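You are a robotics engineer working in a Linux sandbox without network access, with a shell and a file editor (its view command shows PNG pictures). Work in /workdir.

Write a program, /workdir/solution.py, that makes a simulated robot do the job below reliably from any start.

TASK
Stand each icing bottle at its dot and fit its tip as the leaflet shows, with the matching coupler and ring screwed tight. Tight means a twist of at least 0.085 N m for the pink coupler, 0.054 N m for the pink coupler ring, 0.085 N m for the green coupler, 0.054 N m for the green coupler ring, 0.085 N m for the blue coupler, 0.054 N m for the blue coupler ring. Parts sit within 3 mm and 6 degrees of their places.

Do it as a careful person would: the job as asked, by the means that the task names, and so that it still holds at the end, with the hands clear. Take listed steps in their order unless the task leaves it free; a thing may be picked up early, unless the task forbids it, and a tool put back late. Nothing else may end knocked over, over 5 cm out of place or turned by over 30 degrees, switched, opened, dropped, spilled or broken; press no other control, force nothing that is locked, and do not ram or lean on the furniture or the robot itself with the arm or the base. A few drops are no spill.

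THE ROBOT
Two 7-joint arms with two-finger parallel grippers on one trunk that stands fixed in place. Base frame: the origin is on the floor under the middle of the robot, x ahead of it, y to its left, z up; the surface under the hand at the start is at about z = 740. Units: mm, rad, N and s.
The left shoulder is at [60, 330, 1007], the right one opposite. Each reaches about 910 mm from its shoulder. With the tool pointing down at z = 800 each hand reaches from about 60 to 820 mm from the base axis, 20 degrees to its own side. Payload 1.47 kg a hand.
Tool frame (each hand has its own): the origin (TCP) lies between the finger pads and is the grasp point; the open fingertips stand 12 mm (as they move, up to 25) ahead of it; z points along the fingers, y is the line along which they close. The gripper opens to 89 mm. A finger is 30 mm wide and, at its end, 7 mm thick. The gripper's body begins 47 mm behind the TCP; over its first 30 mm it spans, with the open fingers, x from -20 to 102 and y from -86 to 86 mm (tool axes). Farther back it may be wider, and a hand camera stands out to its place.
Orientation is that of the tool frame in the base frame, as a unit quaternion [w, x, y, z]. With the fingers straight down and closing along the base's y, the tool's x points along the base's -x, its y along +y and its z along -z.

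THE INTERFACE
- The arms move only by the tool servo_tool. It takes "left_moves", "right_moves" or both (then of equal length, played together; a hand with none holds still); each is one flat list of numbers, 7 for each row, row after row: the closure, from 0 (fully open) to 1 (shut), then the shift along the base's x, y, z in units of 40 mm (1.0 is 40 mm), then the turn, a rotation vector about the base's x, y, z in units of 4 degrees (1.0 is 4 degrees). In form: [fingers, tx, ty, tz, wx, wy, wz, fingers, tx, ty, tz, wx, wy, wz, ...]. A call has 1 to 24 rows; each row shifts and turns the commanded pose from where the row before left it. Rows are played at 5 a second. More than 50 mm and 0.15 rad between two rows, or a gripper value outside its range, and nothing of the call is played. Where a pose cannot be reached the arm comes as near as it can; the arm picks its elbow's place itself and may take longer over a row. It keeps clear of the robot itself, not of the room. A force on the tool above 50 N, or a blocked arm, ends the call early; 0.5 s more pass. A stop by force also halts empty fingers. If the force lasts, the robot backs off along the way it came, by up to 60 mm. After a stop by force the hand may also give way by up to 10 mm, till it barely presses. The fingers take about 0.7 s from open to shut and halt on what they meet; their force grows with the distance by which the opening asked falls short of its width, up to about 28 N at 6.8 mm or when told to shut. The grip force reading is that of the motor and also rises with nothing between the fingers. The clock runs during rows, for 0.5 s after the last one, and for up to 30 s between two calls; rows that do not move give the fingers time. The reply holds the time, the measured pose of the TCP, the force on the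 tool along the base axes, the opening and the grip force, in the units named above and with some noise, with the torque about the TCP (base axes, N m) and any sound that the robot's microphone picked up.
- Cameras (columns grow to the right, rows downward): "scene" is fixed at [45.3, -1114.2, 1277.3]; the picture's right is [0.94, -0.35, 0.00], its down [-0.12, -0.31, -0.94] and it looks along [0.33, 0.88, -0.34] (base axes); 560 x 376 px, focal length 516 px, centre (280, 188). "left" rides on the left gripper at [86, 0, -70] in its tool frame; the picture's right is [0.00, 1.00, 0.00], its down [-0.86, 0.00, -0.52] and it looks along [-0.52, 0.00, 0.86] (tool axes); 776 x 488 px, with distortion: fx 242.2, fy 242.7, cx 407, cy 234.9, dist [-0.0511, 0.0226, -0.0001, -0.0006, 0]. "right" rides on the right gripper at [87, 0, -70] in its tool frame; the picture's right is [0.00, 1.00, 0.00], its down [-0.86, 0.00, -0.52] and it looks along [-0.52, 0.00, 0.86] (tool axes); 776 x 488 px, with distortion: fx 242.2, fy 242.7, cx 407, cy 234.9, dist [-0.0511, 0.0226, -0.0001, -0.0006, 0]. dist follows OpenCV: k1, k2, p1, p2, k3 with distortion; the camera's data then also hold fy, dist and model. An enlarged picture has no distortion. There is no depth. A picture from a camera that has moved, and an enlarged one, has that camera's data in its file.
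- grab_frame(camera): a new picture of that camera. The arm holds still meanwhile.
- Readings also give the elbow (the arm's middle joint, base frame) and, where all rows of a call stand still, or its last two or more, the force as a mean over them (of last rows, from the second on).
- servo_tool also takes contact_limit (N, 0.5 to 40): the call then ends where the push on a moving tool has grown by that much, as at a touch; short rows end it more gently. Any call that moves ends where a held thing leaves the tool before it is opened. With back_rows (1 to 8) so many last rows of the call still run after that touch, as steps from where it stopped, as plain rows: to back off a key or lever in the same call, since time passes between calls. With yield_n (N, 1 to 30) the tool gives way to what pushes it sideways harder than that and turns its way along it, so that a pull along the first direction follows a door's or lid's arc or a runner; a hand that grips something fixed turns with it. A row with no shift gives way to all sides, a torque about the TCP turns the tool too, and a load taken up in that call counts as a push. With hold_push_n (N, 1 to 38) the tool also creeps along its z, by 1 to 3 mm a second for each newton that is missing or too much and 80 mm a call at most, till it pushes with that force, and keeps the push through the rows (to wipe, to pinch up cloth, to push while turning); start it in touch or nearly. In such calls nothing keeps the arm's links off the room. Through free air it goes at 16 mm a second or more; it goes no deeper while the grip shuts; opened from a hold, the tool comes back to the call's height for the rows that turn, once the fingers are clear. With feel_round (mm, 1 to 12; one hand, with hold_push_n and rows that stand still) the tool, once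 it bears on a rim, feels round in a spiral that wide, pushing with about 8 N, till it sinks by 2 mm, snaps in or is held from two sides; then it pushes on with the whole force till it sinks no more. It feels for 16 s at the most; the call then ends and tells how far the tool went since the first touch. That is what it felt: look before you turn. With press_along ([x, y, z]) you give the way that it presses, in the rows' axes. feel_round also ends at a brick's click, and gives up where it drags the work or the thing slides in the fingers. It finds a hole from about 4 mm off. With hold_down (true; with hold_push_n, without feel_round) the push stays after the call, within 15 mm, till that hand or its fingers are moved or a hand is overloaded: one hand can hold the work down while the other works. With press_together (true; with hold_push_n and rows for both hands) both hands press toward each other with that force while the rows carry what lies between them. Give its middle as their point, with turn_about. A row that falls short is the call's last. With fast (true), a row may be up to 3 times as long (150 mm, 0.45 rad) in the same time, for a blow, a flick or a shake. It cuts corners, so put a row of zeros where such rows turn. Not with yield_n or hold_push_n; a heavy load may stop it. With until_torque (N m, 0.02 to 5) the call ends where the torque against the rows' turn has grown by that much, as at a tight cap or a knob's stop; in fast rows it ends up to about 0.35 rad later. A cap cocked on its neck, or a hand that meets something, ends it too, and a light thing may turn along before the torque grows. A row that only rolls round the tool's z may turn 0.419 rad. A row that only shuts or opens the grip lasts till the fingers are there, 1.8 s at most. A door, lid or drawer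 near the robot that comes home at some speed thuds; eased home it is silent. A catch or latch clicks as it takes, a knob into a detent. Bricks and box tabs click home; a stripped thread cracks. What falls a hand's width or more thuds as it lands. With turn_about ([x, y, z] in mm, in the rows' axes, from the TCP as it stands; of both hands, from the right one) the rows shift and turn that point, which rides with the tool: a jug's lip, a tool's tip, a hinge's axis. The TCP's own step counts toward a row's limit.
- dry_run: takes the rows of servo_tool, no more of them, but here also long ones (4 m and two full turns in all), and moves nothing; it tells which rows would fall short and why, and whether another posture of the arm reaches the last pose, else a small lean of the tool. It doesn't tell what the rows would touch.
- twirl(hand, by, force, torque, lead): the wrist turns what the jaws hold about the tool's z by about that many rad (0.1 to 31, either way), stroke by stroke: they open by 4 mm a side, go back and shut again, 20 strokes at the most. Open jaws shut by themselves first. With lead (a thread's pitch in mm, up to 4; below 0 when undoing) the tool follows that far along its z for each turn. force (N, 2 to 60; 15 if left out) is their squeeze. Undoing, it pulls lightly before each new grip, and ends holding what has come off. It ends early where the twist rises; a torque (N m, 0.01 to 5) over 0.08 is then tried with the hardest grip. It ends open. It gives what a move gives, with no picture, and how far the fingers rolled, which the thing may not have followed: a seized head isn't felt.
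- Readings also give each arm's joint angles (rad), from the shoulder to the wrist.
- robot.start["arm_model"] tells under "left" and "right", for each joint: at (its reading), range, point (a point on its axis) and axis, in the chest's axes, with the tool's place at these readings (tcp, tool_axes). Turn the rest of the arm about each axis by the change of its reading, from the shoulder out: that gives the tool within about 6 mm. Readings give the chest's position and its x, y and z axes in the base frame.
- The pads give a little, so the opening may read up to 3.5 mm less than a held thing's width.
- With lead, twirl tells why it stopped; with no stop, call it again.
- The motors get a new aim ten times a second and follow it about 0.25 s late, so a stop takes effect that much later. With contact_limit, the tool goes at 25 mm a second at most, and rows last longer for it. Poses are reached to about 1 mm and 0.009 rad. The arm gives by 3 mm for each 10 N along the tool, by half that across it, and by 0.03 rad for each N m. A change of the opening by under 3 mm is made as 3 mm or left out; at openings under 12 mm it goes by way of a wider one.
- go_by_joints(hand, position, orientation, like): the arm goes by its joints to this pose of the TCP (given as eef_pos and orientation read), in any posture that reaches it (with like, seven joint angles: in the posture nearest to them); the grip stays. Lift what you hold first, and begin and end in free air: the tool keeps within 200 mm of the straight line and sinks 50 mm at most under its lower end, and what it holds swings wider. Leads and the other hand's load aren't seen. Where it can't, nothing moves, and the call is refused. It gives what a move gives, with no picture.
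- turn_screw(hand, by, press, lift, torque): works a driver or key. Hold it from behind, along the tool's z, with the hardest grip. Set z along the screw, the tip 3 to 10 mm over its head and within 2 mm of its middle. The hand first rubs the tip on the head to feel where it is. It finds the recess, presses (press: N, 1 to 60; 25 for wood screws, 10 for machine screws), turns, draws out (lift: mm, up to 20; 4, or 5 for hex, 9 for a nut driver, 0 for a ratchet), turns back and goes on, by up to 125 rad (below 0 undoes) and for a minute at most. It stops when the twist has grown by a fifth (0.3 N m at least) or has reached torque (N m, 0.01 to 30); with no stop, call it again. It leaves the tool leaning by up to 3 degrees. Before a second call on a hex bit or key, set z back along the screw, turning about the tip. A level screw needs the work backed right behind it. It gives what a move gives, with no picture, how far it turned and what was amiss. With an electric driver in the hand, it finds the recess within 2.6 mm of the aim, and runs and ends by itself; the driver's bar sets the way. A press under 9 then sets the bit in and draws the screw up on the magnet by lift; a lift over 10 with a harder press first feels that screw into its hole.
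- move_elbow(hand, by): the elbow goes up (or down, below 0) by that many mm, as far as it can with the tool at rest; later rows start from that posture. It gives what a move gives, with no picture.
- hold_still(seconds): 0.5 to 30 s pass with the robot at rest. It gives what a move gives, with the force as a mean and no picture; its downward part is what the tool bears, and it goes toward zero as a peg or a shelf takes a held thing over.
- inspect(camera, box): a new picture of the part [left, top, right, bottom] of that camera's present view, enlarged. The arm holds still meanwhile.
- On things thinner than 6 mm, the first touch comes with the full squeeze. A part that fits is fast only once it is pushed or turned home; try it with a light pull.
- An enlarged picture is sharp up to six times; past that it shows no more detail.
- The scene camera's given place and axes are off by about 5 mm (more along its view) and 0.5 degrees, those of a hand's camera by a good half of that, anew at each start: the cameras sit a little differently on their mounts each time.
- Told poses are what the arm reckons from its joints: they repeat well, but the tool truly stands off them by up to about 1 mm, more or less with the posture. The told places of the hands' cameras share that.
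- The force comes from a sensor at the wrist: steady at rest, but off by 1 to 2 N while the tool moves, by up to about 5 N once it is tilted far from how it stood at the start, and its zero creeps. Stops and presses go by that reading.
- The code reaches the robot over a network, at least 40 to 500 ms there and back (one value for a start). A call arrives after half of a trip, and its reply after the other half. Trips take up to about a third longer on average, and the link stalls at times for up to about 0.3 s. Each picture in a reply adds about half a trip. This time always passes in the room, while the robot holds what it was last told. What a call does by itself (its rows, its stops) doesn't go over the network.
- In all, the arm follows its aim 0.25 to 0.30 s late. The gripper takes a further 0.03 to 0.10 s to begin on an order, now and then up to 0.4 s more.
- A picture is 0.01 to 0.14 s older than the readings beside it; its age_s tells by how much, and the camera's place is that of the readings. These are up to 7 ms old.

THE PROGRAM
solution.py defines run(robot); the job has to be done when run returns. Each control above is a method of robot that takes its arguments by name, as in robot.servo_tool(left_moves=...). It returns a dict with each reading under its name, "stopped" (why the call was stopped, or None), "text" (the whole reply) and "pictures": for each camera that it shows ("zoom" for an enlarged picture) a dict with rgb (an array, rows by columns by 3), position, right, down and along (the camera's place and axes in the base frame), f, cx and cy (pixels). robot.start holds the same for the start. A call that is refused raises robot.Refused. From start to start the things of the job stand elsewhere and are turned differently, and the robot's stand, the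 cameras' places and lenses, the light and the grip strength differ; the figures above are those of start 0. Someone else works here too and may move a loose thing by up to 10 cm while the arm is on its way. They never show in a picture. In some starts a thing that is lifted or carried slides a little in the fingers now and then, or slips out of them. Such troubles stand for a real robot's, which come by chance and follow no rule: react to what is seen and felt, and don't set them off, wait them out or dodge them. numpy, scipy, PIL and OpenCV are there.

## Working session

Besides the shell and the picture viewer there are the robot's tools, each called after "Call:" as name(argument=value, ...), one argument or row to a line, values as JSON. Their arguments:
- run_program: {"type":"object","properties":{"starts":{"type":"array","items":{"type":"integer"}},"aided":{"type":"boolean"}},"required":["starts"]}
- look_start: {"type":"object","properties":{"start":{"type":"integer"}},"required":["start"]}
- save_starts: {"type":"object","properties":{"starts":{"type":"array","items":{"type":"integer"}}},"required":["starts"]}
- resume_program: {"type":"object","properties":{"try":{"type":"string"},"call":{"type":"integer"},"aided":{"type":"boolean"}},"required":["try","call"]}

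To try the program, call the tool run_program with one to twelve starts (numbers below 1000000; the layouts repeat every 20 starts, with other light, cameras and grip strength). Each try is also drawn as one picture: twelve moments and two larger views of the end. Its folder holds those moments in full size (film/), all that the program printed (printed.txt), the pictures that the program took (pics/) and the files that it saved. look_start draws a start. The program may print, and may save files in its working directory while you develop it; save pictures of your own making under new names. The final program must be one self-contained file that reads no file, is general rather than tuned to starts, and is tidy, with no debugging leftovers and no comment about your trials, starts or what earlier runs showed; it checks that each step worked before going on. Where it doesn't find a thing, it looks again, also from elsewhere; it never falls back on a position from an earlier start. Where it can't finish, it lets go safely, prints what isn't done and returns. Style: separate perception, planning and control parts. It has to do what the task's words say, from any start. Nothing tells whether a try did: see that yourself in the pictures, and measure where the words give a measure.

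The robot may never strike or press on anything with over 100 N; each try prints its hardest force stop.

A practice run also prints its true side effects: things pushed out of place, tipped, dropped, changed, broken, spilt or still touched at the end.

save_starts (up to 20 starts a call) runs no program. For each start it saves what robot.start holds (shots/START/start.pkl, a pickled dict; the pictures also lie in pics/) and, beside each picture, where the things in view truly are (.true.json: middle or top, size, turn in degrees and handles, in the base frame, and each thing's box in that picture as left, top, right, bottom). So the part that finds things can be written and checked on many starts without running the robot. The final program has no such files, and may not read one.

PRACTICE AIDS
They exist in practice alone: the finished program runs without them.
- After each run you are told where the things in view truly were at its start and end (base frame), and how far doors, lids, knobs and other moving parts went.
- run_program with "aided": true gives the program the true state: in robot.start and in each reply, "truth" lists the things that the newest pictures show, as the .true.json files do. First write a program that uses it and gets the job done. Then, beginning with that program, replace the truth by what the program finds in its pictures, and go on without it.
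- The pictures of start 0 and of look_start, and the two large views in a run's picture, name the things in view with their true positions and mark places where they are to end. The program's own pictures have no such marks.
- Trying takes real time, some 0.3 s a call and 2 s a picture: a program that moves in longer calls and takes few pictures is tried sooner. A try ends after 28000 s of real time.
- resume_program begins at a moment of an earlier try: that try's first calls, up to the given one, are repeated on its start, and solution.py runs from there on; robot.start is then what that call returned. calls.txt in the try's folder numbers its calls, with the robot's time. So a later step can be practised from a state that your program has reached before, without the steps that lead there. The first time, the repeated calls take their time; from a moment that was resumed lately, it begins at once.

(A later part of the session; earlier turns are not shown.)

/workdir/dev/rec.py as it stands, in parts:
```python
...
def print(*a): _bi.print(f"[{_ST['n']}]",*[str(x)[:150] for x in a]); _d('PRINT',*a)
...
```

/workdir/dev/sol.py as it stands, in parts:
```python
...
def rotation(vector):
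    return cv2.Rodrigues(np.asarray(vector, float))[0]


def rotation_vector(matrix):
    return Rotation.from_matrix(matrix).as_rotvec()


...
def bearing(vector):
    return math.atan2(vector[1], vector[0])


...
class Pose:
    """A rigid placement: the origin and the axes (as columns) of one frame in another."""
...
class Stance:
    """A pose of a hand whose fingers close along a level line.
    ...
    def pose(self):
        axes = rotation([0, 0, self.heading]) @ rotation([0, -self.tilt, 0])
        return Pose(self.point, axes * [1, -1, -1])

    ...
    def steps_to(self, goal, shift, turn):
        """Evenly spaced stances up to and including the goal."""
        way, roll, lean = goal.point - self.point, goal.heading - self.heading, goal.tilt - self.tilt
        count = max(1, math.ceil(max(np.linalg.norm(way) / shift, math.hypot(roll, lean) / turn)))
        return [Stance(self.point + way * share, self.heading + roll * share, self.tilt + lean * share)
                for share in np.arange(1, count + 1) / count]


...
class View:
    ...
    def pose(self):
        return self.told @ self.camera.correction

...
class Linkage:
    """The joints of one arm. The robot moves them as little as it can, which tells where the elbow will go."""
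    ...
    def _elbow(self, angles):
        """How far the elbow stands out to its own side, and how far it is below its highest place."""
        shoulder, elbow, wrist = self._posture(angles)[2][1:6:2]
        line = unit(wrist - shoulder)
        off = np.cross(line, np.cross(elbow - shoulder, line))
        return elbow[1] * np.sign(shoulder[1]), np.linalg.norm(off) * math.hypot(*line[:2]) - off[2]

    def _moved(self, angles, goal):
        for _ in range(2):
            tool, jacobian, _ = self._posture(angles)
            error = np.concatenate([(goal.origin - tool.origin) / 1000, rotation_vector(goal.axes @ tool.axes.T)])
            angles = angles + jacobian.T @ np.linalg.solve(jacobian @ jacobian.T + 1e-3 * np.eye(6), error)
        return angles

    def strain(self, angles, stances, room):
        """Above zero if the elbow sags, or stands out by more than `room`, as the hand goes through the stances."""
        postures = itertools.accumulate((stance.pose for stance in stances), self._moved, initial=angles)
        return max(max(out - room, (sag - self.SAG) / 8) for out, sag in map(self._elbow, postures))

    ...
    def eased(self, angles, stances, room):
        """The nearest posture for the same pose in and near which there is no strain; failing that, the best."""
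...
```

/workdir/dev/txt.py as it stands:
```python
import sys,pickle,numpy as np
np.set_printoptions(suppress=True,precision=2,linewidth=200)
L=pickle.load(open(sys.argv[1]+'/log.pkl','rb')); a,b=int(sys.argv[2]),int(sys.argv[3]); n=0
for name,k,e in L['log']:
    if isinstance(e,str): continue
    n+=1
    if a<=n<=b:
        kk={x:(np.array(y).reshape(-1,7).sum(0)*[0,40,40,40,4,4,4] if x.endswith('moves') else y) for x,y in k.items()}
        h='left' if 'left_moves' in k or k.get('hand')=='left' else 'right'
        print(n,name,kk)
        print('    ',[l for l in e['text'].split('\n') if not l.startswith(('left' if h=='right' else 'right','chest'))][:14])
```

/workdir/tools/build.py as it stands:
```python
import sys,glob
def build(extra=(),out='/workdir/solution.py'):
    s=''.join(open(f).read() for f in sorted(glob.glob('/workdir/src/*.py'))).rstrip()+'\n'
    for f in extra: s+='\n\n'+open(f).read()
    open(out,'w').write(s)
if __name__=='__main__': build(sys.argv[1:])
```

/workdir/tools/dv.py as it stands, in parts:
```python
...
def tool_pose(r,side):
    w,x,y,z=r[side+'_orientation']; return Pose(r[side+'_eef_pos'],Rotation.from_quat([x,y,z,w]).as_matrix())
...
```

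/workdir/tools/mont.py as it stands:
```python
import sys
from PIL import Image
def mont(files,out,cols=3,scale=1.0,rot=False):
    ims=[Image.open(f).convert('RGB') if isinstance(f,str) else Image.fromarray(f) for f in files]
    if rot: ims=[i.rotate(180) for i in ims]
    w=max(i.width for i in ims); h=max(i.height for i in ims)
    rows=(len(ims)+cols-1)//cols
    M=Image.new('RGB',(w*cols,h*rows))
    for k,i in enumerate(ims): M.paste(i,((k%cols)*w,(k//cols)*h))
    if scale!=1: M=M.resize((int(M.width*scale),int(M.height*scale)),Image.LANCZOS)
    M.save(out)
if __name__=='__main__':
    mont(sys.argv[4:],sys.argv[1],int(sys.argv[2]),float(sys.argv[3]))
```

```bash
cd /workdir; cat tools/dv.py | head -40; cat > dev/t64.py <<'E'
import sys; sys.path.insert(0,'/workdir/tools')
from dv import *
d=sys.argv[1]; L=pickle.load(open(d+'/log.pkl','rb')); S=L['start']; side=sys.argv[3]; a=int(sys.argv[2])
K=Linkage(S['arm_model'][side],S['chest position']); last=S; n=0
np.set_printoptions(precision=2)
for name,k,e in L['log']:
    if isinstance(e,str): continue
    n+=1
    if n==a:
        rows=np.array(k[side+'_moves']).reshape(-1,7); print(rows[:,1:]*[40,40,40,4,4,4])
        for div in (1,2,3,6):
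            q=np.array(last[side+'_joint angles']); P=tool_pose(last,side); ys=[]
            for r in rows:
                for j in range(div):
                    P=Pose(P.origin+r[1:4]*40/div,rotation(np.radians(r[4:]*4)/div)@P.axes); q=K._moved(q,P)
                ys.append(round(K._elbow(q)[0]))
                if div==1: print(q)
            print(div,ys,q)
        print('real',np.array(e[side+'_joint angles']),e[side+'_elbow'])
    if 'left_eef_pos' in e and name!='dry_run': last=e
E
python dev/t64.py runs/039_start622 85 left
```

```text
import sys,pickle,glob,time,re
sys.path[:0]=['/workdir/tools','/workdir/dev']
from build import build
build(out='/workdir/dev/sol.py')
from sol import *
from mont import mont
np.set_printoptions(suppress=True,precision=2,linewidth=170)
def tool_pose(r,side):
    w,x,y,z=r[side+'_orientation']; return Pose(r[side+'_eef_pos'],Rotation.from_quat([x,y,z,w]).as_matrix())
def overlay(view,things,boxes=False,gain=1.3,others=()):
    im=np.ascontiguousarray(np.clip(view.rgb*gain,0,255).astype('u1'))
    for body,pose in things:
        p,n,l=edge_probes(view,body,pose,others)
        for q,nn,ll in zip(view.project(p),n,l):
            t=np.array([nn[1],-nn[0]])*ll*.25
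            cv2.line(im,tuple(((q-t)*16).astype(int)),tuple(((q+t)*16).astype(int)),(255,255,0),1,cv2.LINE_AA,4)
    if boxes:
        c=view.clear(); im[cv2.morphologyEx(c,cv2.MORPH_GRADIENT,np.ones((2,2)))>0]=(0,255,255)
    return im
TN={'gold':'gold star tip','copper':'copper leaf tip','steel':'steel round tip'}
def tname(kind,colour):
    return {'bottle':f'{colour} icing bottle','coupler':f'{colour} coupler','ring':f'{colour} coupler ring','tip':TN[LEAFLET_TIPS[colour]]}[kind]
SOL={(k,c):globals()[k+'_solid'](LEAFLET_TIPS[c] if k=='tip' else c) for k in LEAFLET_STEPS for c in COLOURS}
def tpose(t): return Pose.upright([*t['centre'][:2],t['foot_top_z'][0]],math.radians(t['yaw']))
def survey_logs(): return sorted(glob.glob('/workdir/runs/01[1-4]_start3*/log.pkl'),key=lambda f:f.split('start')[1])
def load_survey(f,cal=True):
    S,L=pickle.load(open(f,'rb')); T={}
    for t in S['truth']: T[t['name']]=t
    for e in L:
        for t in e['reply']['truth']: T[t['name']]=t
    cams={s:Camera(S['pictures'][s],tool_pose(S,s)) for s in ('left','right')}
    V={s:[View(e['pic'],cams[s],e['reply'][s+'_eef_pos'],88.9) for e in L if e['side']==s] for s in cams}
    import os; cf=f.replace('log.pkl','cal2.pkl')
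    for s in cams: level_colours(cams[s],V[s])
    if cal:
        if os.path.exists(cf):
            for s,(o,a) in pickle.load(open(cf,'rb')).items(): cams[s].correction=Pose(o,a)
        else:
            for s in cams: assert calibrate(cams[s],V[s])
            pickle.dump({s:(c.correction.origin,c.correction.axes) for s,c in cams.items()},open(cf,'wb'))
[[-19.73  21.81  14.4    2.72  -0.08   6.01]
 [-19.73  21.81  14.4    2.71   0.2    6.01]
 [-19.73  21.81  14.4    2.68   0.49   6.01]
 [-19.73  21.81  14.4    2.61   0.76   6.01]
 [-19.73  21.81  14.4    2.52   1.03   6.01]
 [-19.73  21.81  14.4    2.39   1.29   6.01]
 [-19.73  21.81  14.4    2.25   1.53   6.01]
 [-19.73  21.81  14.4    2.07   1.76   6.01]
 [-19.73  21.81  14.4    1.88   1.97   6.01]
 [-19.73  21.81  14.4    1.66   2.15   6.01]
 [-19.73  21.81  14.4    1.43   2.31   6.01]
 [  0.     0.     0.     0.    -0.     0.  ]
 [  0.     0.     0.     0.    -0.     0.  ]]
[-2.21 -0.82  2.5   1.28  1.01  1.1  -1.49]
[-2.09 -0.71  2.42  1.46  0.95  1.04 -1.4 ]
[-1.98 -0.61  2.34  1.6   0.87  0.99 -1.28]
[-1.86 -0.52  2.25  1.71  0.78  0.96 -1.14]
[-1.73 -0.43  2.15  1.8   0.66  0.95 -0.98]
[-1.6  -0.34  2.03  1.88  0.53  0.96 -0.81]
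[-1.43 -0.24  1.89  1.94  0.37  0.98 -0.61]
[-1.21 -0.09  1.72  1.98  0.16  1.02 -0.38]
[-1.14  0.01  1.68  1.95  0.01  1.1  -0.17]
[-1.32  0.37  2.01  1.99 -0.37  1.26  0.21]
[-1.41  0.43  2.11  2.02 -0.37  1.37  0.32]
[-1.41  0.43  2.11  2.02 -0.37  1.37  0.32]
[-1.41  0.43  2.11  2.02 -0.37  1.37  0.32]
1 [153, 156, 164, 176, 191, 212, 239, 279, 306, 400, 419, 419, 419] [-1.41  0.43  2.11  2.02 -0.37  1.37  0.32]
2 [153, 156, 164, 175, 191, 211, 239, 281, 333, 391, 412, 412, 412] [-1.47  0.4   2.15  2.02 -0.34  1.35  0.29]
3 [153, 156, 164, 175, 191, 211, 239, 282, 353, 391, 412, 412, 412] [-1.47  0.4   2.15  2.02 -0.34  1.35  0.29]
6 [153, 156, 164, 175, 191, 211, 239, 283, 363, 390, 411, 411, 411] [-1.47  0.39  2.15  2.02 -0.33  1.35  0.29]
real [-1.49  0.28  2.13  2.03 -0.26  1.22  0.14] [108.9, 382.0, 1296.0]
```

```bash
cd /workdir; python tools/build.py dev/rec.py; diff solution.py runs/039_start622/solution.py && echo same; cat src/10_geometry.py | sed -n 55,106p; python dev/txt.py runs/039_start622 84 86 | cut -c1-700
```

```text
same
    def inward(self, points):
        return (np.asarray(points, float) - self.origin) @ self.axes

    def shifted(self, by):
        return Pose(self.origin + by, self.axes)

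    @property
    def yaw(self):
        return bearing(self.axes[:, 0])

    @property
    def lean(self):
        return math.acos(np.clip(self.axes[2, 2], -1, 1))


@dataclass(frozen=True)
class Stance:
    """A pose of a hand whose fingers close along a level line.

    `heading` is the direction of the camera's side of the hand. It is not wrapped, so it also
    says which way the wrist has rolled. `tilt` leans the fingers toward the heading.
    """
    point: np.ndarray
    heading: float
    tilt: float = 0.0

    @property
    def pose(self):
        axes = rotation([0, 0, self.heading]) @ rotation([0, -self.tilt, 0])
        return Pose(self.point, axes * [1, -1, -1])

    @property
    def height(self):
        return self.point[2]

    def shifted(self, by):
        return replace(self, point=self.point + by)

    def at_height(self, z):
        return replace(self, point=np.array([self.point[0], self.point[1], z]))

    def resembles(self, other):
        return (np.linalg.norm(self.point - other.point) < 15
                and abs(self.heading - other.heading) < 0.6 and abs(self.tilt - other.tilt) < 0.4)

    def steps_to(self, goal, shift, turn):
        """Evenly spaced stances up to and including the goal."""
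        way, roll, lean = goal.point - self.point, goal.heading - self.heading, goal.tilt - self.tilt
        count = max(1, math.ceil(max(np.linalg.norm(way) / shift, math.hypot(roll, lean) / turn)))
        return [Stance(self.point + way * share, self.heading + roll * share, self.tilt + lean * share)
                for share in np.arange(1, count + 1) / count]

84 dry_run {'left_moves': array([  0.  ,   4.79,  79.65, -67.81,  14.69,   3.84,   0.07])}
     ['every row is in reach']
85 servo_tool {'left_moves': array([   0.  , -217.07,  239.96,  158.39,   24.91,   13.42,   66.08])}
     ['time: 140.1', 'left_eef_pos: [449.1, 104.8, 1025.2]', 'left_orientation: [0.007, 0.956, -0.293, 0.026]', 'left_wrist_force: [0.2, 0.5, -0.3]', 'left_torque: [-0.08, 0.03, -0.01]', 'left_width: 62.3', 'left_finger_force: 0.0', 'left_joint angles: [-1.492, 0.284, 2.129, 2.032, -0.26, 1.222, 0.14]', 'left_elbow: [108.9, 382.0, 1296.0]', "left joints allow a turn about the tool's z of: [3.84, -2.967]", 'the left forearm leant on something, up to 43 N', 'stops so far: 1', 'stopped in row 12 (left hand): the arm was blocked (forearm on something outside); the commanded pose is now the measured one']
86 go_by_joints {'hand': 'left', 'position': [449.1, 104.8, 1025.2], 'orientation': [0.007, 0.956, -0.293, 0.026], 'like': [-2.2402029127864598, 0.1485869961058479, 2.7872476288245354, 2.03879829757919, -0.05426467120573617, 1.191917275115106, -0.0255339792141112]}
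     ['time: 141.8', 'left_eef_pos: [448.9, 104.8, 1025.1]', 'left_orientation: [0.007, 0.956, -0.293, 0.027]', 'left_wrist_force: [0.0, 0.3, -0.1]', 'left_torque: [-0.06, 0.01, 0.0]', 'left_width: 62.3', 'left_finger_force: 0.1', 'left_joint angles: [-2.084, 0.162, 2.644, 2.04, -0.084, 1.19, -0.003]', 'left_elbow: [81.1, 344.0, 1303.9]', 'stops so far: 1']
```

```bash
cd /workdir; cat > dev/t65.py <<'E'
import sys; sys.path.insert(0,'/workdir/tools')
from dv import *
d='runs/039_start622'; L=pickle.load(open(d+'/log.pkl','rb')); S=L['start']; side='left'
K=Linkage(S['arm_model'][side],S['chest position']); n=0
for name,k,e in L['log']:
    if isinstance(e,str): print('refused',n,name,e); continue
    n+=1
    if n==82: last=e; print(k)
q=np.array(last[side+'_joint angles']); P=tool_pose(last,side); print(P.origin, math.degrees(bearing(P.axes[:,1]))+90)
st=Stance(P.origin,math.radians(-94),math.radians(30)); print(rotation_vector(st.pose.axes@P.axes.T))
sh=K.points[0]; goal=Stance(sh+rotation([0,0,-.5])@[425,0,1040-sh[2]],-.5)
for shift,turn in ((25,.15),(36,.13),(10,.05)):
    steps=st.steps_to(goal,shift,turn)
    print(K.strain(q,steps,345),[round(K._elbow(p)[0]) for p in itertools.accumulate((s.pose for s in steps),K._moved,initial=q)])
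    print([round(K._elbow(p)[1]) for p in itertools.accumulate((s.pose for s in steps),K._moved,initial=q)])
print(K.eased(q,steps,345),q)
E
python dev/t65.py
```

```text
{'left_moves': [0.3700787401574803, 0.0, 0.0, 0.615251875435888, -1.5259584977030632e-16, 9.827294997827784e-17, -8.160867892477876e-17, 0.3700787401574803, 0.0, 0.0, 0.6152518754358909, -1.5259584977030632e-16, 9.827294997827784e-17, -8.160867892477876e-17, 0.3700787401574803, 0.0, 0.0, 0.615251875435888, -1.5259584977030632e-16, 9.827294997827784e-17, -8.160867892477876e-17, 0.3700787401574803, 0.0, 0.0, 0.0, -1.5259584977030632e-16, 9.827294997827784e-17, -8.160867892477876e-17, 0.3700787401574803, 0.0, 0.0, 0.0, -1.5259584977030632e-16, 9.827294997827784e-17, -8.160867892477876e-17]}
[ 648.8 -113.5  882.3] 265.4137436882308
[ 0.   -0.    0.01]
-8.878024124086128 [156, 152, 153, 157, 163, 170, 180, 192, 207, 225, 247, 277, 296, 254, 241, 234]
[11, 14, 15, 16, 17, 16, 16, 14, 12, 9, 5, 1, 0, 9, 15, 19]
-8.340329455794155 [156, 152, 157, 166, 180, 200, 225, 261, 306, 296, 223]
[11, 15, 16, 17, 15, 13, 9, 3, 0, 0, 23]
-8.804173329074576 [156, 153, 152, 152, 153, 153, 155, 156, 158, 161, 164, 167, 170, 174, 178, 183, 188, 193, 199, 205, 212, 219, 228, 237, 247, 258, 272, 288, 287, 264, 255, 250, 245, 241, 238, 235, 232]
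[11, 12, 13, 14, 15, 15, 16, 16, 17, 17, 17, 17, 16, 16, 16, 15, 15, 14, 13, 12, 11, 10, 8, 7, 5, 4, 2, 1, 1, 5, 8, 10, 12, 14, 16, 18, 20]
[-2.33 -0.97  2.57  1.04  1.04  1.19 -1.54] [-2.33 -0.97  2.57  1.04  1.04  1.19 -1.54]
```

```bash
cd /workdir; ls runs | tail -60 | cut -d_ -f1 | uniq -c; cat > dev/t66.py <<'E'
import sys; sys.path.insert(0,'/workdir/tools')
from dv import *
out=[]
for f in sum([sorted(glob.glob(g+'/log.pkl')) for g in sys.argv[1:]],[]):
    L=pickle.load(open(f,'rb')); S=L['start']; n=0
    Ks={s:Linkage(S['arm_model'][s],S['chest position']) for s in ('left','right')}; last=S
    for name,k,e in L['log']:
        if isinstance(e,str): continue
        n+=1
        if name=='servo_tool':
            side='left' if 'left_moves' in k else 'right'; K=Ks[side]
            rows=np.array(k[side+'_moves']).reshape(-1,7)
            if np.abs(rows[:,1:]).sum()>4:
                q=np.array(last[side+'_joint angles']); P=tool_pose(last,side); qs=[q]
                for r in rows:
                    P=Pose(P.origin+r[1:4]*40,rotation(np.radians(r[4:]*4))@P.axes); q=K._moved(q,P); qs.append(q)
                qs=np.array(qs); real=np.array(e[side+'_joint angles'])
                near=np.hypot(qs[:,1],0.5*np.cos(qs[:,2])).min()
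                out.append((side=='left',near,K._elbow(q)[0],K._elbow(real)[0],bool(e['stopped']),max(K._elbow(x)[1] for x in qs),f.split('/')[1],n))
        if 'left_eef_pos' in e and name!='dry_run': last=e
pickle.dump(out,open('dev/t66.pkl','wb'))
A=np.array([o[:6] for o in out],float); A=A[(A[:,4]==0)&(A[:,5]<90)]
for lo,hi in ((0,.05),(.05,.1),(.1,.15),(.15,.2),(.2,.25),(.25,.3),(.3,.4),(.4,.5),(.5,9)):
    B=A[(A[:,1]>=lo)&(A[:,1]<hi)]; er=B[:,3]-B[:,2]
    if len(B): print(lo,hi,len(B),int(B[:,0].sum()),np.percentile(er,[0,1,10,50,90,99,100]).round())
E
python dev/t66.py 'runs/03[0-9]_*'
```

```text
      3 031
     12 032
      8 033
      8 034
     12 035
      1 036
      2 037
      2 038
     12 039
0 0.05 7 5 [-97. -93. -54.  -1.  43.  96. 102.]
0.05 0.1 13 8 [-58. -57. -48.  -6.  -0.   9.  11.]
0.1 0.15 44 34 [-47. -39.  -3.   0.   7. 166. 168.]
0.15 0.2 51 38 [-36. -33. -26.  -1.   4.  10.  14.]
0.2 0.25 88 56 [-30. -12.  -4.  -0.   6.  15.  16.]
0.25 0.3 112 68 [-30. -19.  -4.  -0.   4.  10.  22.]
0.3 0.4 437 274 [-16. -11.  -4.  -0.   3.   7.  16.]
0.4 0.5 2240 992 [-23.  -5.  -2.  -0.   2.   6.  71.]
0.5 9 2067 1021 [-77.  -6.  -2.  -0.   1.   4.  42.]
```

```bash
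cd /workdir; python - <<'E'
import pickle,numpy as np
L=pickle.load(open('runs/039_start617/log.pkl','rb')); T={}; n=0
for t in L['start']['truth']: T[t['name']]=t
for name,k,e in L['log']:
    if isinstance(e,str): continue
    n+=1
    for t in e.get('truth') or []: T[t['name']]=t
    if n in(152,190,223,253,315,350,380,410,444): print(n,e['left_eef_pos'],e['left_wrist_force'],[l for l in e['text'].split('\n') if 'lean' in l or 'stopped' in l])
    if n==152:
        for k,t in T.items(): print(k,{a:b for a,b in t.items() if a in('centre','size','yaw','tilt','top')})
E
ls runs/039_start617/film; grep choose runs/039_start617/detail.txt | grep green | cut -c1-170 | sed -n 1,40p | awk 'NR%2==0'
```

```text
152 [575.0, 235.4, 821.8] [-0.9, -0.8, -2.8] ['the left wrist leant on something, up to 56 N', 'stopped in row 7 (left hand): the arm was blocked (hand on something outside); the commanded pose is now the measured one']
icing bottle stand {'centre': [497.0, -135.0, 758.0], 'size': [260.0, 100.0, 36.0], 'yaw': -90.0, 'tilt': 0}
pink icing bottle {'centre': [508.0, -51.0, 793.0], 'size': [44.0, 44.0, 94.0], 'yaw': 180.0, 'tilt': 0}
gold star tip {'centre': [545.0, -509.0, 757.0], 'size': [21.0, 21.0, 34.0], 'yaw': -3.0, 'tilt': 0}
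green icing bottle {'centre': [584.0, 249.0, 815.0], 'size': [44.0, 44.0, 94.0], 'yaw': -33.0, 'tilt': 2}
copper leaf tip {'centre': [490.0, -332.0, 757.0], 'size': [21.0, 21.0, 34.0], 'yaw': 25.0, 'tilt': 0}
blue icing bottle {'centre': [455.0, 80.0, 788.0], 'size': [44.0, 44.0, 94.0], 'yaw': -90.0, 'tilt': 5}
steel round tip {'centre': [567.0, -400.0, 757.0], 'size': [21.0, 21.0, 34.0], 'yaw': 113.0, 'tilt': 0}
pink coupler {'centre': [335.0, -68.0, 757.0], 'size': [36.0, 36.0, 35.0], 'yaw': 95.0, 'tilt': 0}
pink coupler ring {'centre': [383.0, -263.0, 746.0], 'size': [30.0, 30.0, 13.0], 'yaw': 14.0, 'tilt': 0}
green coupler {'centre': [309.0, 139.0, 757.0], 'size': [36.0, 36.0, 35.0], 'yaw': 117.0, 'tilt': 0}
green coupler ring {'centre': [417.0, -412.0, 746.0], 'size': [30.0, 30.0, 13.0], 'yaw': -24.0, 'tilt': 0}
blue coupler {'centre': [300.0, 242.0, 757.0], 'size': [36.0, 36.0, 35.0], 'yaw': 155.0, 'tilt': 0}
blue coupler ring {'centre': [324.0, -235.0, 746.0], 'size': [30.0, 30.0, 13.0], 'yaw': -115.0, 'tilt': 0}
icing bottle leaflet {'centre': [721.0, -206.0, 873.0], 'size': [420.0, 193.0, 265.0], 'yaw': -83.0, 'tilt': 0}
letter a type {'centre': [382.0, -835.0, 749.0], 'size': [13.0, 20.0, 19.0], 'yaw': -5.0, 'tilt': 0}
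letter o type {'centre': [452.0, -825.0, 749.0], 'size': [13.0, 20.0, 19.0], 'yaw': -70.0, 'tilt': 0}
190 [572.2, 232.6, 821.9] [-0.6, -0.7, -2.5] ['the left wrist leant on something, up to 30 N']
223 [577.9, 232.2, 822.0] [-0.4, -0.6, -2.7] ['the left wrist leant on something, up to 59 N', 'stopped in row 7 (left hand): the arm was blocked (hand on something outside); the commanded pose is now the measured one']
253 [583.1, 228.9, 812.2] [-0.5, -0.6, -2.6] ['the left wrist leant on something, up to 59 N', 'stopped in row 13 (left hand): the arm was blocked (hand on something outside); the commanded pose is now the measured one']
315 [578.8, 234.6, 823.4] [-0.5, -0.3, -2.3] ['the left wrist leant on something, up to 34 N']
350 [587.4, 232.8, 821.2] [-0.3, -0.6, -2.1] ['the left wrist leant on something, up to 59 N', 'stopped in row 8 (left hand): the arm was blocked (hand on something outside); the commanded pose is now the measured one']
380 [587.4, 233.3, 821.8] [-0.6, -0.5, -2.3] ['the left wrist leant on something, up to 59 N', 'stopped in row 8 (left hand): the arm was blocked (hand on something outside); the commanded pose is now the measured one']
410 [583.4, 233.7, 821.3] [-0.3, -0.5, -2.2] ['the left wrist leant on something, up to 31 N']
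444 [581.9, 228.3, 823.4] [-0.1, -0.7, -1.9] ['the left wrist leant on something, up to 33 N']
00_0s.png
01_55s.png
02_101s.png
03_165s.png
04_267s.png
05_416s.png
06_637s.png
07_794s.png
08_981s.png
09_1249s.png
10_1536s.png
11_1808s.png
[54 89s] choose green bottle left [542.8 148.8 808.4] h10 t0 o62 true=True -> [ 507.2 -134.6  814.4] h-90 t0 home=True c11.2 cpu 0.1
[135 250s] choose green bottle left [578.  255.5 778.8] h57 t-15 o62 true=True -> [565.2 235.7 793.5] h57 t75 home=False c18.7 cpu 0.0
[176 327s] choose green bottle left [579.1 254.  778.8] h58 t-15 o62 true=True -> [566.8 233.9 793.5] h58 t75 home=False c18.9 cpu 0.0
[210 394s] choose green bottle left [580.1 253.9 778.8] h58 t-15 o62 true=True -> [567.9 233.7 793.5] h58 t75 home=False c19.0 cpu 0.0
[241 456s] choose green bottle left [581.8 254.1 778.8] h59 t-15 o62 true=True -> [569.8 233.7 793.5] h59 t75 home=False c19.2 cpu 0.0
[271 518s] choose green bottle left [582.5 253.7 778.8] h59 t-15 o62 true=True -> [570.6 233.3 793.5] h59 t75 home=False c19.3 cpu 0.0
[303 568s] choose green bottle left [587.2 254.8 778.8] h56 t-15 o62 true=True -> [574.  235.2 793.5] h56 t75 home=False c18.8 cpu 0.0
[335 632s] choose green bottle left [588.8 253.9 778.8] h56 t-15 o62 true=True -> [575.8 234.2 793.5] h56 t75 home=False c18.9 cpu 0.0
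[368 696s] choose green bottle left [589.3 253.9 778.8] h56 t-15 o62 true=True -> [576.3 234.2 793.5] h56 t75 home=False c18.9 cpu 0.0
[398 757s] choose green bottle left [591.5 253.7 778.8] h56 t-15 o62 true=True -> [578.6 233.9 793.5] h56 t75 home=False c19.0 cpu 0.0
[430 820s] choose green bottle left [589.7 249.8 778.8] h57 t-15 o62 true=True -> [576.8 230.  793.5] h57 t75 home=False c19.1 cpu 0.0
[468 897s] choose green bottle left [578.2 267.3 778.8] h56 t-15 o62 true=True -> [565.3 248.1 797.5] h56 t68 home=False c22.4 cpu 0.0
[488 932s] choose green bottle left [571.8 254.6 808.4] h-35 t0 o62 true=True -> [ 507.2 -134.6  814.4] h-90 t0 home=True c11.1 cpu 0.0
[573 1100s] choose green coupler right [308.4 138.6 767.2] h-58 t0 o54 true=True -> [ 507.  -135.1  863.2] h-51 t0 home=True c12.6 cpu 0.4
[816 1618s] choose green ring right [ 416.7 -411.8  766.6] h32 t0 o48 true=True -> [ 506.9 -135.1  877.6] h24 t0 home=True c13.8 cpu 0.3
```

```bash
cd /workdir; cat src/36_scene.py; python - <<'E'
import pickle,numpy as np
L=pickle.load(open('runs/039_start617/log.pkl','rb')); n=0; last={}
for name,k,e in [(0,0,L['start'])]+L['log']:
    if isinstance(e,str): continue
    for t in e.get('truth') or []:
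        if 'icing bottle' in t['name'] and t['name'][0] in 'bg':
            c=np.array(t['centre'])
            if t['name'] not in last or np.abs(c-last[t['name']]).max()>(3 if t['name'][0]=='b' else 40):
                if n<160: print(n,t['name'],c,t['tilt']); last[t['name']]=c
    n+=1
E
cat runs/039_start617/printed.txt | head -5
```

```text
@dataclass(frozen=True)
class Berth:
    """The place in the stand on which a part is set down."""
    point: np.ndarray   # for the middle of its foot
    yaw: float          # of a square opening, otherwise None
    lead_in: float      # how far above the point its foot first has to fit round or into something


class Scene:
    """What is known of the table, the stand and the parts."""
    CELL = 10.0

    def __init__(self):
        self.parts = [Part(step, colour) for step in LEAFLET_STEPS for colour in COLOURS]
        self.stand = self.stand_pose = None
        self.offsets = {}   # by colour, how far a stack was seen to stand off the middle of its pocket
        self.fixtures = np.zeros((0, 3))
        self.bare = np.zeros((0, 3))
        self.wall = None   # its y; it stands to the left

    def placed(self, without=None):
        """The parts whose places are known."""
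        return [part for part in self.parts if part is not without and part.pose is not None and not part.lost]

    def things(self, without=None):
        """The bodies whose places are known, with their poses."""
        return [(part.solid, part.pose) for part in self.placed(without)] + [(self.stand, self.stand_pose)]

    def below(self, part):
        """The parts that have to be in place before this one, from the bottle up."""
        return [other for other in self.parts[:self.parts.index(part)] if other.colour == part.colour]

    def stack_tops(self):
        """Of each stack the topmost part, and the next one if that has got lost and may be there."""
        tops = []
        for colour in COLOURS:
            stack = [part for part in self.parts if part.colour == colour]
            count = sum(part.mounted for part in stack)
            tops += stack[:count][-1:] + [part for part in stack[count:count + 1] if part.lost]
        return tops

    def seat(self, part):
        """The pose that the part is to end in."""
        foot = self.stand.pocket(part.colour) + self.offsets.get(part.colour, 0)
        return self.stand_pose @ Pose(foot + UP * part.kind.seat)

    def centre_stack(self, colour, point):
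        """Take it that the axis of this stack runs through the point."""
        self.offsets[colour] = (self.stand_pose.inward(point) - self.stand.pocket(colour)) * [1, 1, 0]

    def berth(self, part):
        kind = part.kind
        return Berth(self.seat(part).origin + UP * (kind.entry - kind.seat),
                     self.stand_pose.yaw if part.solid.square else None, kind.approach - kind.entry)

    def move_stand(self, pose):
        for part in self.parts:
            if part.mounted:
                part.pose = pose @ self.stand_pose.inverse() @ part.pose
        self.stand_pose, self.offsets = pose, {}

    def on_table(self, place):
        """What lies beyond the table or the foot of the leaflet is no part, whatever it looks like."""
        return not len(self.bare) or np.linalg.norm(self.bare[:, :2] - place[:2], axis=1).min() < 90

    def on_stand(self, place):
        return np.all(np.abs(self.stand_pose.inward([*place[:2], TABLE])[:2]) < StandBody.HALF)

    def surface_at(self, place):
        return np.array([place[0], place[1], TABLE + (StandBody.TOP if self.on_stand(place) else 0)])

    def room_at(self, places, obstacles):
        """How far each place is from the nearest obstacle; nothing off the bare table."""
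        room, astray = (cKDTree(points[:, :2]).query(places[:, :2])[0] for points in (obstacles, self.bare))
        return room * (astray < self.CELL)

    def taken(self, place, by):
        """Whether another part or one of the stand's dots is known to be at the place."""
        dot = self.stand_pose.outward([self.stand.places[by.colour], StandBody.DOT_Y, 0])
        return flat_distance(place, dot) < 6 or any(
            flat_distance(place, part.middle) < part.solid.radius + 4 for part in self.placed(without=by))

    def match_stand(self, views, pivot):
        return refine(views, self.stand, self.stand_pose, pivot, [2, 2, 0, 0, 0, 0.02], self.things()[:-1], 3)

    def follow_stand(self, views):
        """Find the stand in the views, where it was or elsewhere; returns whether it is seen."""
        match = self.match_stand(views, self.stand_pose)
        if match.edges > 0.35 and match.paint > 0.5:
            return True
        found = find_stand(views)
        if found:
            self.move_stand(found[1])
        return bool(found)

    def review(self, view):
        """Follow the stand and the loose parts in this view, in case someone has moved them."""
        if flat_distance(self.stand_pose.origin, view.hand.origin) < 350:
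            self.follow_stand([view])
        for part in self.placed():
            if part.mounted or flat_distance(part.middle, view.hand.origin) > 250:
                continue
            match = match_near(view, part, part.pose, self.things(without=part), 5)
            if match.seen > 0.45 and not convincing(part, match):
                matches = find_part([view], part, self, part.middle, 130)
                part.pose = matches[0].pose if matches else part.pose

    def map_table(self, views):
        """Find the bare table, and take whatever else stands on it or behind it as a fixture."""
        grid = level_grid(TABLE_LOW, TABLE_HIGH, self.CELL, TABLE)
        wood = np.max([view.sample(view.paint("wood"), grid) for view in views], axis=0) > 0.5
        wood = cv2.morphologyEx(wood.astype(np.uint8), cv2.MORPH_OPEN, np.ones((3, 3)))
        _, labels, stats, _ = cv2.connectedComponentsWithStats(wood, connectivity=4)
        table = (labels == 1 + np.argmax(stats[1:, cv2.CC_STAT_AREA])).astype(np.uint8)
        for body, pose in self.things():
            cells = (pose.outward(body.skin)[:, 1::-1] - TABLE_LOW[::-1]) / self.CELL
            footprint = cv2.fillConvexPoly(np.zeros_like(table), cv2.convexHull(np.round(cells).astype(np.int32)), 1)
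            table |= cv2.dilate(footprint, np.ones((3, 3)))
        table = cv2.morphologyEx(table, cv2.MORPH_CLOSE, np.ones((5, 5)))
        self.bare = grid[cv2.erode(table, np.ones((11, 11)), borderValue=0) > 0]
        front = TABLE_LOW[0] + self.CELL * np.argmax(table.sum(1) > 0.5 * table.sum(1).max())
        self.wall = TABLE_HIGH[1] - self.CELL * np.argmax(table.sum(0)[::-1] > 0.4 * table.sum(0).max())
        # Things such as the leaflet lean back from their foot. Small patches only lie hidden behind a bottle.
        blocked = (table == 0) & (grid[..., 0] > front + 60) & (grid[..., 1] < self.wall)
        blocked = cv2.morphologyEx(blocked.astype(np.uint8), cv2.MORPH_OPEN, np.ones((7, 7))) > 0
        depth = cv2.distanceTransform(1 - table, cv2.DIST_L2, 5) * self.CELL
        leaning = blocked & (depth < 200)
        slope = grid[leaning] + UP * np.minimum(2 * depth[leaning], 270)[:, None]
        wall = [[x, self.wall, z] for x in np.arange(0, 1000, 20) for z in TABLE + np.arange(0, 500, 20)]
        self.fixtures = np.concatenate([slope, wall])
0 green icing bottle [543. 148. 787.] 0
0 blue icing bottle [452.  80. 787.] 0
63 green icing bottle [584. 220. 768.] 90
148 green icing bottle [574. 249. 834.] 90
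153 blue icing bottle [456.  80. 789.] 5
154 blue icing bottle [452.  80. 787.] 0
157 green icing bottle [576. 248. 788.] 91
[63] green bottle: stopped in row 5 (left hand): the held thing left the tool; the commanded pose is now the measured one
[152] green bottle: stopped in row 7 (left hand): the arm was blocked (hand on something outside); the commanded pose is now the measured one
[190] green bottle: the arm fell short
[192] green bottle: the arm fell short
[223] green bottle: stopped in row 7 (left hand): the arm was blocked (hand on something outside); the commanded pose is now the measured one
```

```bash
cd /workdir; python - <<'E'
import pickle,numpy as np
np.set_printoptions(suppress=True,precision=2)
L=pickle.load(open('runs/039_start617/log.pkl','rb')); last=None
for e in L['episodes']:
    o=dict(e['others']).get(('bottle','blue'))
    if e['part']==('bottle','blue') and e['call']<500: print(e['call'],e['f'],e['pic'],'blue from',e['pose'][0],'->',e['result'][0],np.round(e['score'],2)); continue
    s=None if o is None else tuple(np.round(o[0]))+(round(o[1][2,2],1),)
    if s!=last and e['call']<500: print(e['call'],e['pic'],e['part'],'blue at',s); last=s
E
sed -n 1,200p src/34_search.py
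```

```text
72 match_seated 23 blue from [ 507.38 -219.6   746.  ] -> [ 507.75 -218.48  741.65] [0.1  0.58 0.74]
170 match_seated 52 blue from [ 507.38 -219.6   746.  ] -> [ 507.82 -218.32  741.79] [0.11 0.56 0.74]
204 match_seated 61 blue from [ 507.38 -219.6   746.  ] -> [ 507.78 -218.42  741.9 ] [0.1  0.57 0.74]
235 match_seated 70 blue from [ 507.38 -219.6   746.  ] -> [ 507.77 -218.41  741.57] [0.11 0.59 0.74]
265 match_seated 79 blue from [ 507.38 -219.6   746.  ] -> [ 507.81 -218.3   742.04] [0.1  0.58 0.73]
294 match_seated 88 blue from [ 507.38 -219.6   746.  ] -> [ 507.82 -218.34  741.85] [0.12 0.58 0.73]
329 match_seated 97 blue from [ 507.38 -219.6   746.  ] -> [ 507.8  -218.38  741.84] [0.12 0.58 0.73]
362 match_seated 106 blue from [ 507.38 -219.6   746.  ] -> [ 507.77 -218.46  741.89] [0.1  0.59 0.74]
392 match_seated 115 blue from [ 507.38 -219.6   746.  ] -> [ 507.74 -218.48  741.5 ] [0.09 0.6  0.73]
424 match_seated 124 blue from [ 507.38 -219.6   746.  ] -> [ 507.82 -218.35  741.91] [0.09 0.59 0.75]
459 match_seated 133 blue from [ 507.38 -219.6   746.  ] -> [ 507.82 -218.26  742.11] [0.1  0.59 0.74]

TABLE_LOW, TABLE_HIGH = (130.0, -780.0), (1030.0, 780.0)


def paint_shares(views, paint, grid):
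    """For each point of the grid, the share of the views of it that show the paint there."""
    total, weight = 0, 0.05
    for view in views:
        rays = view.pose.origin - grid
        steepness = np.maximum(rays[..., 2] / np.linalg.norm(rays, axis=2), 0) ** 2
        total = total + steepness * view.sample(view.paint(paint), grid)
        weight = weight + steepness * view.sample(view.clear(), grid)
    return total / weight


def peaks_of(response, floor):
    cells = np.argwhere((response == cv2.dilate(response, np.ones((9, 9)))) & (response > floor))
    return sorted(map(tuple, cells), key=lambda cell: -response[cell])


def sightings(views, paint, heights, size, centre, radius):
    """The places near `centre`, best first, where the views show a patch of this paint and size."""
    low, high = np.maximum(centre[:2] - radius - 40, TABLE_LOW), np.minimum(centre[:2] + radius + 40, TABLE_HIGH)
    if np.any(high - low < 30):
        return []
    grids = [level_grid(low, high, 3.0, TABLE + height) for height in heights]
    share = np.mean([paint_shares(views, paint, grid) for grid in grids], axis=0)
    core, around = (cv2.GaussianBlur(share, (0, 0), size / 3.0 * k) for k in (0.7, 2.0))
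    places = [grids[0][cell][:2] for cell in peaks_of(core - 0.8 * around, 0.01)]
    return [place for place in places if flat_distance(place, centre) < radius]


def part_sightings(views, part, centre, radius):
    heights = {"bottle": (15, 40), "coupler": (8, 20), "ring": (8,), "tip": (5, 15)}[part.step]
    return sightings(views, part.paint, (1,) if part.paint == "steel" else heights, part.solid.radius, centre, radius)


def find_stand(views):
    """The stand's body and pose, from three dots of different colours in a row; None if it is not seen."""
    dots = {colour: sightings(views, colour, [StandBody.TOP], 7, np.zeros(2), 1000)[:6] for colour in COLOURS}
    found = []
    for colours in itertools.permutations(COLOURS):
        for first, middle, last in itertools.product(*(dots[colour] for colour in colours)):
            in_row = flat_distance(first + last, 2 * middle) < 14
            if in_row and abs(flat_distance(first, last) - 2 * StandBody.PITCH) < 10:
                body = StandBody(colours)
                row = Pose.upright([*(first + middle + last) / 3, TABLE], bearing(last - first))
                pose = row @ Pose([0, -StandBody.DOT_Y, 0])
                match = refine(views, body, pose, pose, [4, 4, 0, 0, 0, 0.04], reach=4)
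                if match.edges > 0.35 and match.paint > 0.6:
                    found.append((match.score, body, match.pose))
    return max(found, key=lambda entry: entry[0])[1:] if found else None


def resting_matches(views, part, place, others, fallen):
    """The match for a part that stands near `place` and, if it may have `fallen`, one for each way it can lie."""
    views = sorted((view for view in views if view.shows(place[None] + UP * 10, ())[0]),
                   key=lambda view: np.linalg.norm(view.pose.origin - place))[:4]
    for lean in (0, *part.solid.lying) if fallen else (0,):
        yaws = np.radians(np.arange(0, 360, 15)) if 0 < lean < 3 else part.solid.spins(15)
        reach = 8 + part.solid.height / (8 if lean < 3 else 3.5)
        rough = sweep(views, part.solid, [part.resting(place, yaw, lean) for yaw in yaws], np.eye(3),
                      (reach, reach, 0), others)
        yield settle_match(views, part, rough.pose, others, reach / 5)


def settle_match(views, part, pose, others, reach):
    """Refine the pose of a part that rests on a level surface."""
    turns = part.solid.period > 0 or 0.5 < pose.lean < 2.6
    pivot = Pose(pose.outward(UP * part.solid.height / 2))
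    return refine(views, part.solid, pose, pivot, [4, 4, 0, 0, 0, 0.15 * turns], others, reach)


def spun(part, pose):
    """The pose, and for a tip with teeth also those that differ from it only by their position."""
    return [pose] if part.solid.square else [pose @ Pose.upright((0, 0, 0), spin) for spin in part.solid.spins(10)]


def match_near(view, part, pose, others, reach):
    """The match for a resting part that is expected within `reach` of the pose."""
    rough = sweep([view], part.solid, spun(part, pose), np.eye(3), (reach, reach, 0), others)
    return settle_match([view], part, rough.pose, others, max(reach / 5, 1.2))


def match_any_way_up(view, part, scene):
    """The match, in a close view, for a part that may have fallen.

    A ring, and the coloured length of a lying bottle, look much the same end for end.
    """
    others, places = scene.things(without=part), [part.middle, *part_sightings([view], part, part.middle, 45)[:1]]
    poses = [match.pose for place in places
             for match in resting_matches([view], part, scene.surface_at(place), others, fallen=True)]
    over = Pose(UP * min(part.solid.height, BOTTLE_FILL), rotation([math.pi, 0, 0]))
    poses += [pose @ over for pose in poses if part.step == "ring" or (part.step == "bottle" and 1 < pose.lean < 2)]
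    matches = [match_near(view, part, pose, others, 3) for pose in poses]
    return max(matches, key=lambda match: (match.seen > 0.3, match.edges + 0.15 * match.paint))


def level_frame(view, origin):
    """A frame with z up and y along the line on which the fingers close."""
    return Pose.upright(origin, bearing(view.hand.axes[:, 1]) - math.pi / 2)


def match_gripped(view, part, pose, others):
    """The match for a resting part on which the fingers have closed, bringing it to their middle."""
    across = view.hand.axes[:, 1]
    frame = level_frame(view, pose.outward(UP * part.grip))
    pose = pose.shifted(across * ((view.hand.origin - frame.origin) @ across))
    rough = sweep([view], part.solid, spun(part, pose), frame.axes, (5, 0, 0), others)
    turns = part.solid.period > 0 or 0.5 < pose.lean < 2.6
    return refine([view], part.solid, rough.pose, frame, [3, 0.1, 0, 0, 0, 0.1 * turns], others, 1.2)


def match_held(view, part, pose, others):
    """The match for a part that may have slid up or down, or swung, between the fingers."""
    pinch = level_frame(view, view.hand.outward([0, 0, fingertip_reach(part.kind.width) - 8]))
    stayed = refine([view], part.solid, pose, pinch, [0.2, 0.1, 0.2, 0, 0.005, 0], others, 1.2)
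    slides = (0, 0, max(10, part.solid.height / 5))
    rough = sweep([view], part.solid, [pose], pinch.axes, slides, others)
    slid = refine([view], part.solid, rough.pose, pinch, [0.2, 0.1, 3, 0, 0.02, 0], others, 1.5)
    match = slid if slid.edges > stayed.edges + 0.1 else stayed
    if match.edges < 0.42:
        swings = [pinch @ Pose(axes=rotation([0, 0.05 * k, 0])) @ pinch.inverse() @ pose for k in range(-6, 7)]
        rough = sweep([view], part.solid, swings, pinch.axes, slides, others)
        swung = refine([view], part.solid, rough.pose, pinch, [0.5, 0.1, 3, 0, 0.05, 0], others, 1.5)
        match = swung if swung.edges > match.edges + 0.1 else match
    return match


def match_seated(view, part, seat, others):
    """The match for a part on its place in the stand, which may stand higher than its seat."""
    frame = level_frame(view, seat.origin)
    rough = sweep([view], part.solid, spun(part, seat.shifted(UP * 4)), frame.axes, (0, 3, 8), others)
    return refine([view], part.solid, rough.pose, frame, [0.3, 1, 3, 0, 0, 0.1 * bool(part.solid.period)], others, 1.5)


def convincing(part, match):
    """Bare metal mirrors what is round it, so good edges make up for a lack of the paint."""
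    beyond_doubt = match.edges > 0.38 if part.paint == "steel" else match.edges + match.paint / 1.5 > 0.5
    return match.seen > 0.3 and match.edges > 0.3 and (match.paint > 0.3 or beyond_doubt)


def find_part(views, part, scene, centre, radius, fallen=False, ruled_out=()):
    """What looks like the loose part within `radius` of `centre`, as matches with the best first.

    Of a part that may have `fallen`, and so may be askew, the paint alone will do.
    """
    others = scene.things(without=part)
    places = [place for place in part_sightings(views, part, centre, radius)
              if scene.on_table(place) and not scene.taken(place, part)
              and all(flat_distance(place, other) > 25 for other in ruled_out)]
    matches = [max(resting_matches(views, part, scene.surface_at(place), others, fallen), key=lambda m: m.score)
               for place in places[:6 if part.paint == "steel" else 3]]
    matches = [match for match in matches if (convincing(part, match) or (fallen and match.painted))
               and not scene.taken(match.pose.outward(UP * part.solid.height / 2), part)]
    return sorted(matches, key=lambda match: -match.score)
```

```bash
cd /workdir; grep -h "survey" runs/039_start61[57]/detail.txt; echo; grep -l MISSING runs/0[23]*/detail.txt | wc -l; ls runs/0[23]*/detail.txt | wc -l; for f in $(grep -l MISSING runs/0[23]*/detail.txt); do echo $f $(grep survey $f | grep -oE "[a-z]+ [a-z]+:MISSING"); done; grep -h survey runs/03*/detail.txt | grep -oE "[a-z]+ [a-z]+:[0-9]{2,}" 
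```

```text
[26 40s] survey wall 680.0 pink bottle:1 green bottle:0 blue bottle:0 pink coupler:1 green coupler:0 blue coupler:1 gold tip:2 copper tip:2 steel tip:MISSING pink ring:2 green ring:1 blue ring:2 cpu 15.7
[26 41s] survey wall 480.0 pink bottle:1 green bottle:1 blue bottle:MISSING pink coupler:0 green coupler:1 blue coupler:1 gold tip:1 copper tip:0 steel tip:1 pink ring:0 green ring:0 blue ring:1 cpu 15.9

2
87
runs/039_start615/detail.txt steel tip:MISSING
runs/039_start617/detail.txt blue bottle:MISSING
```

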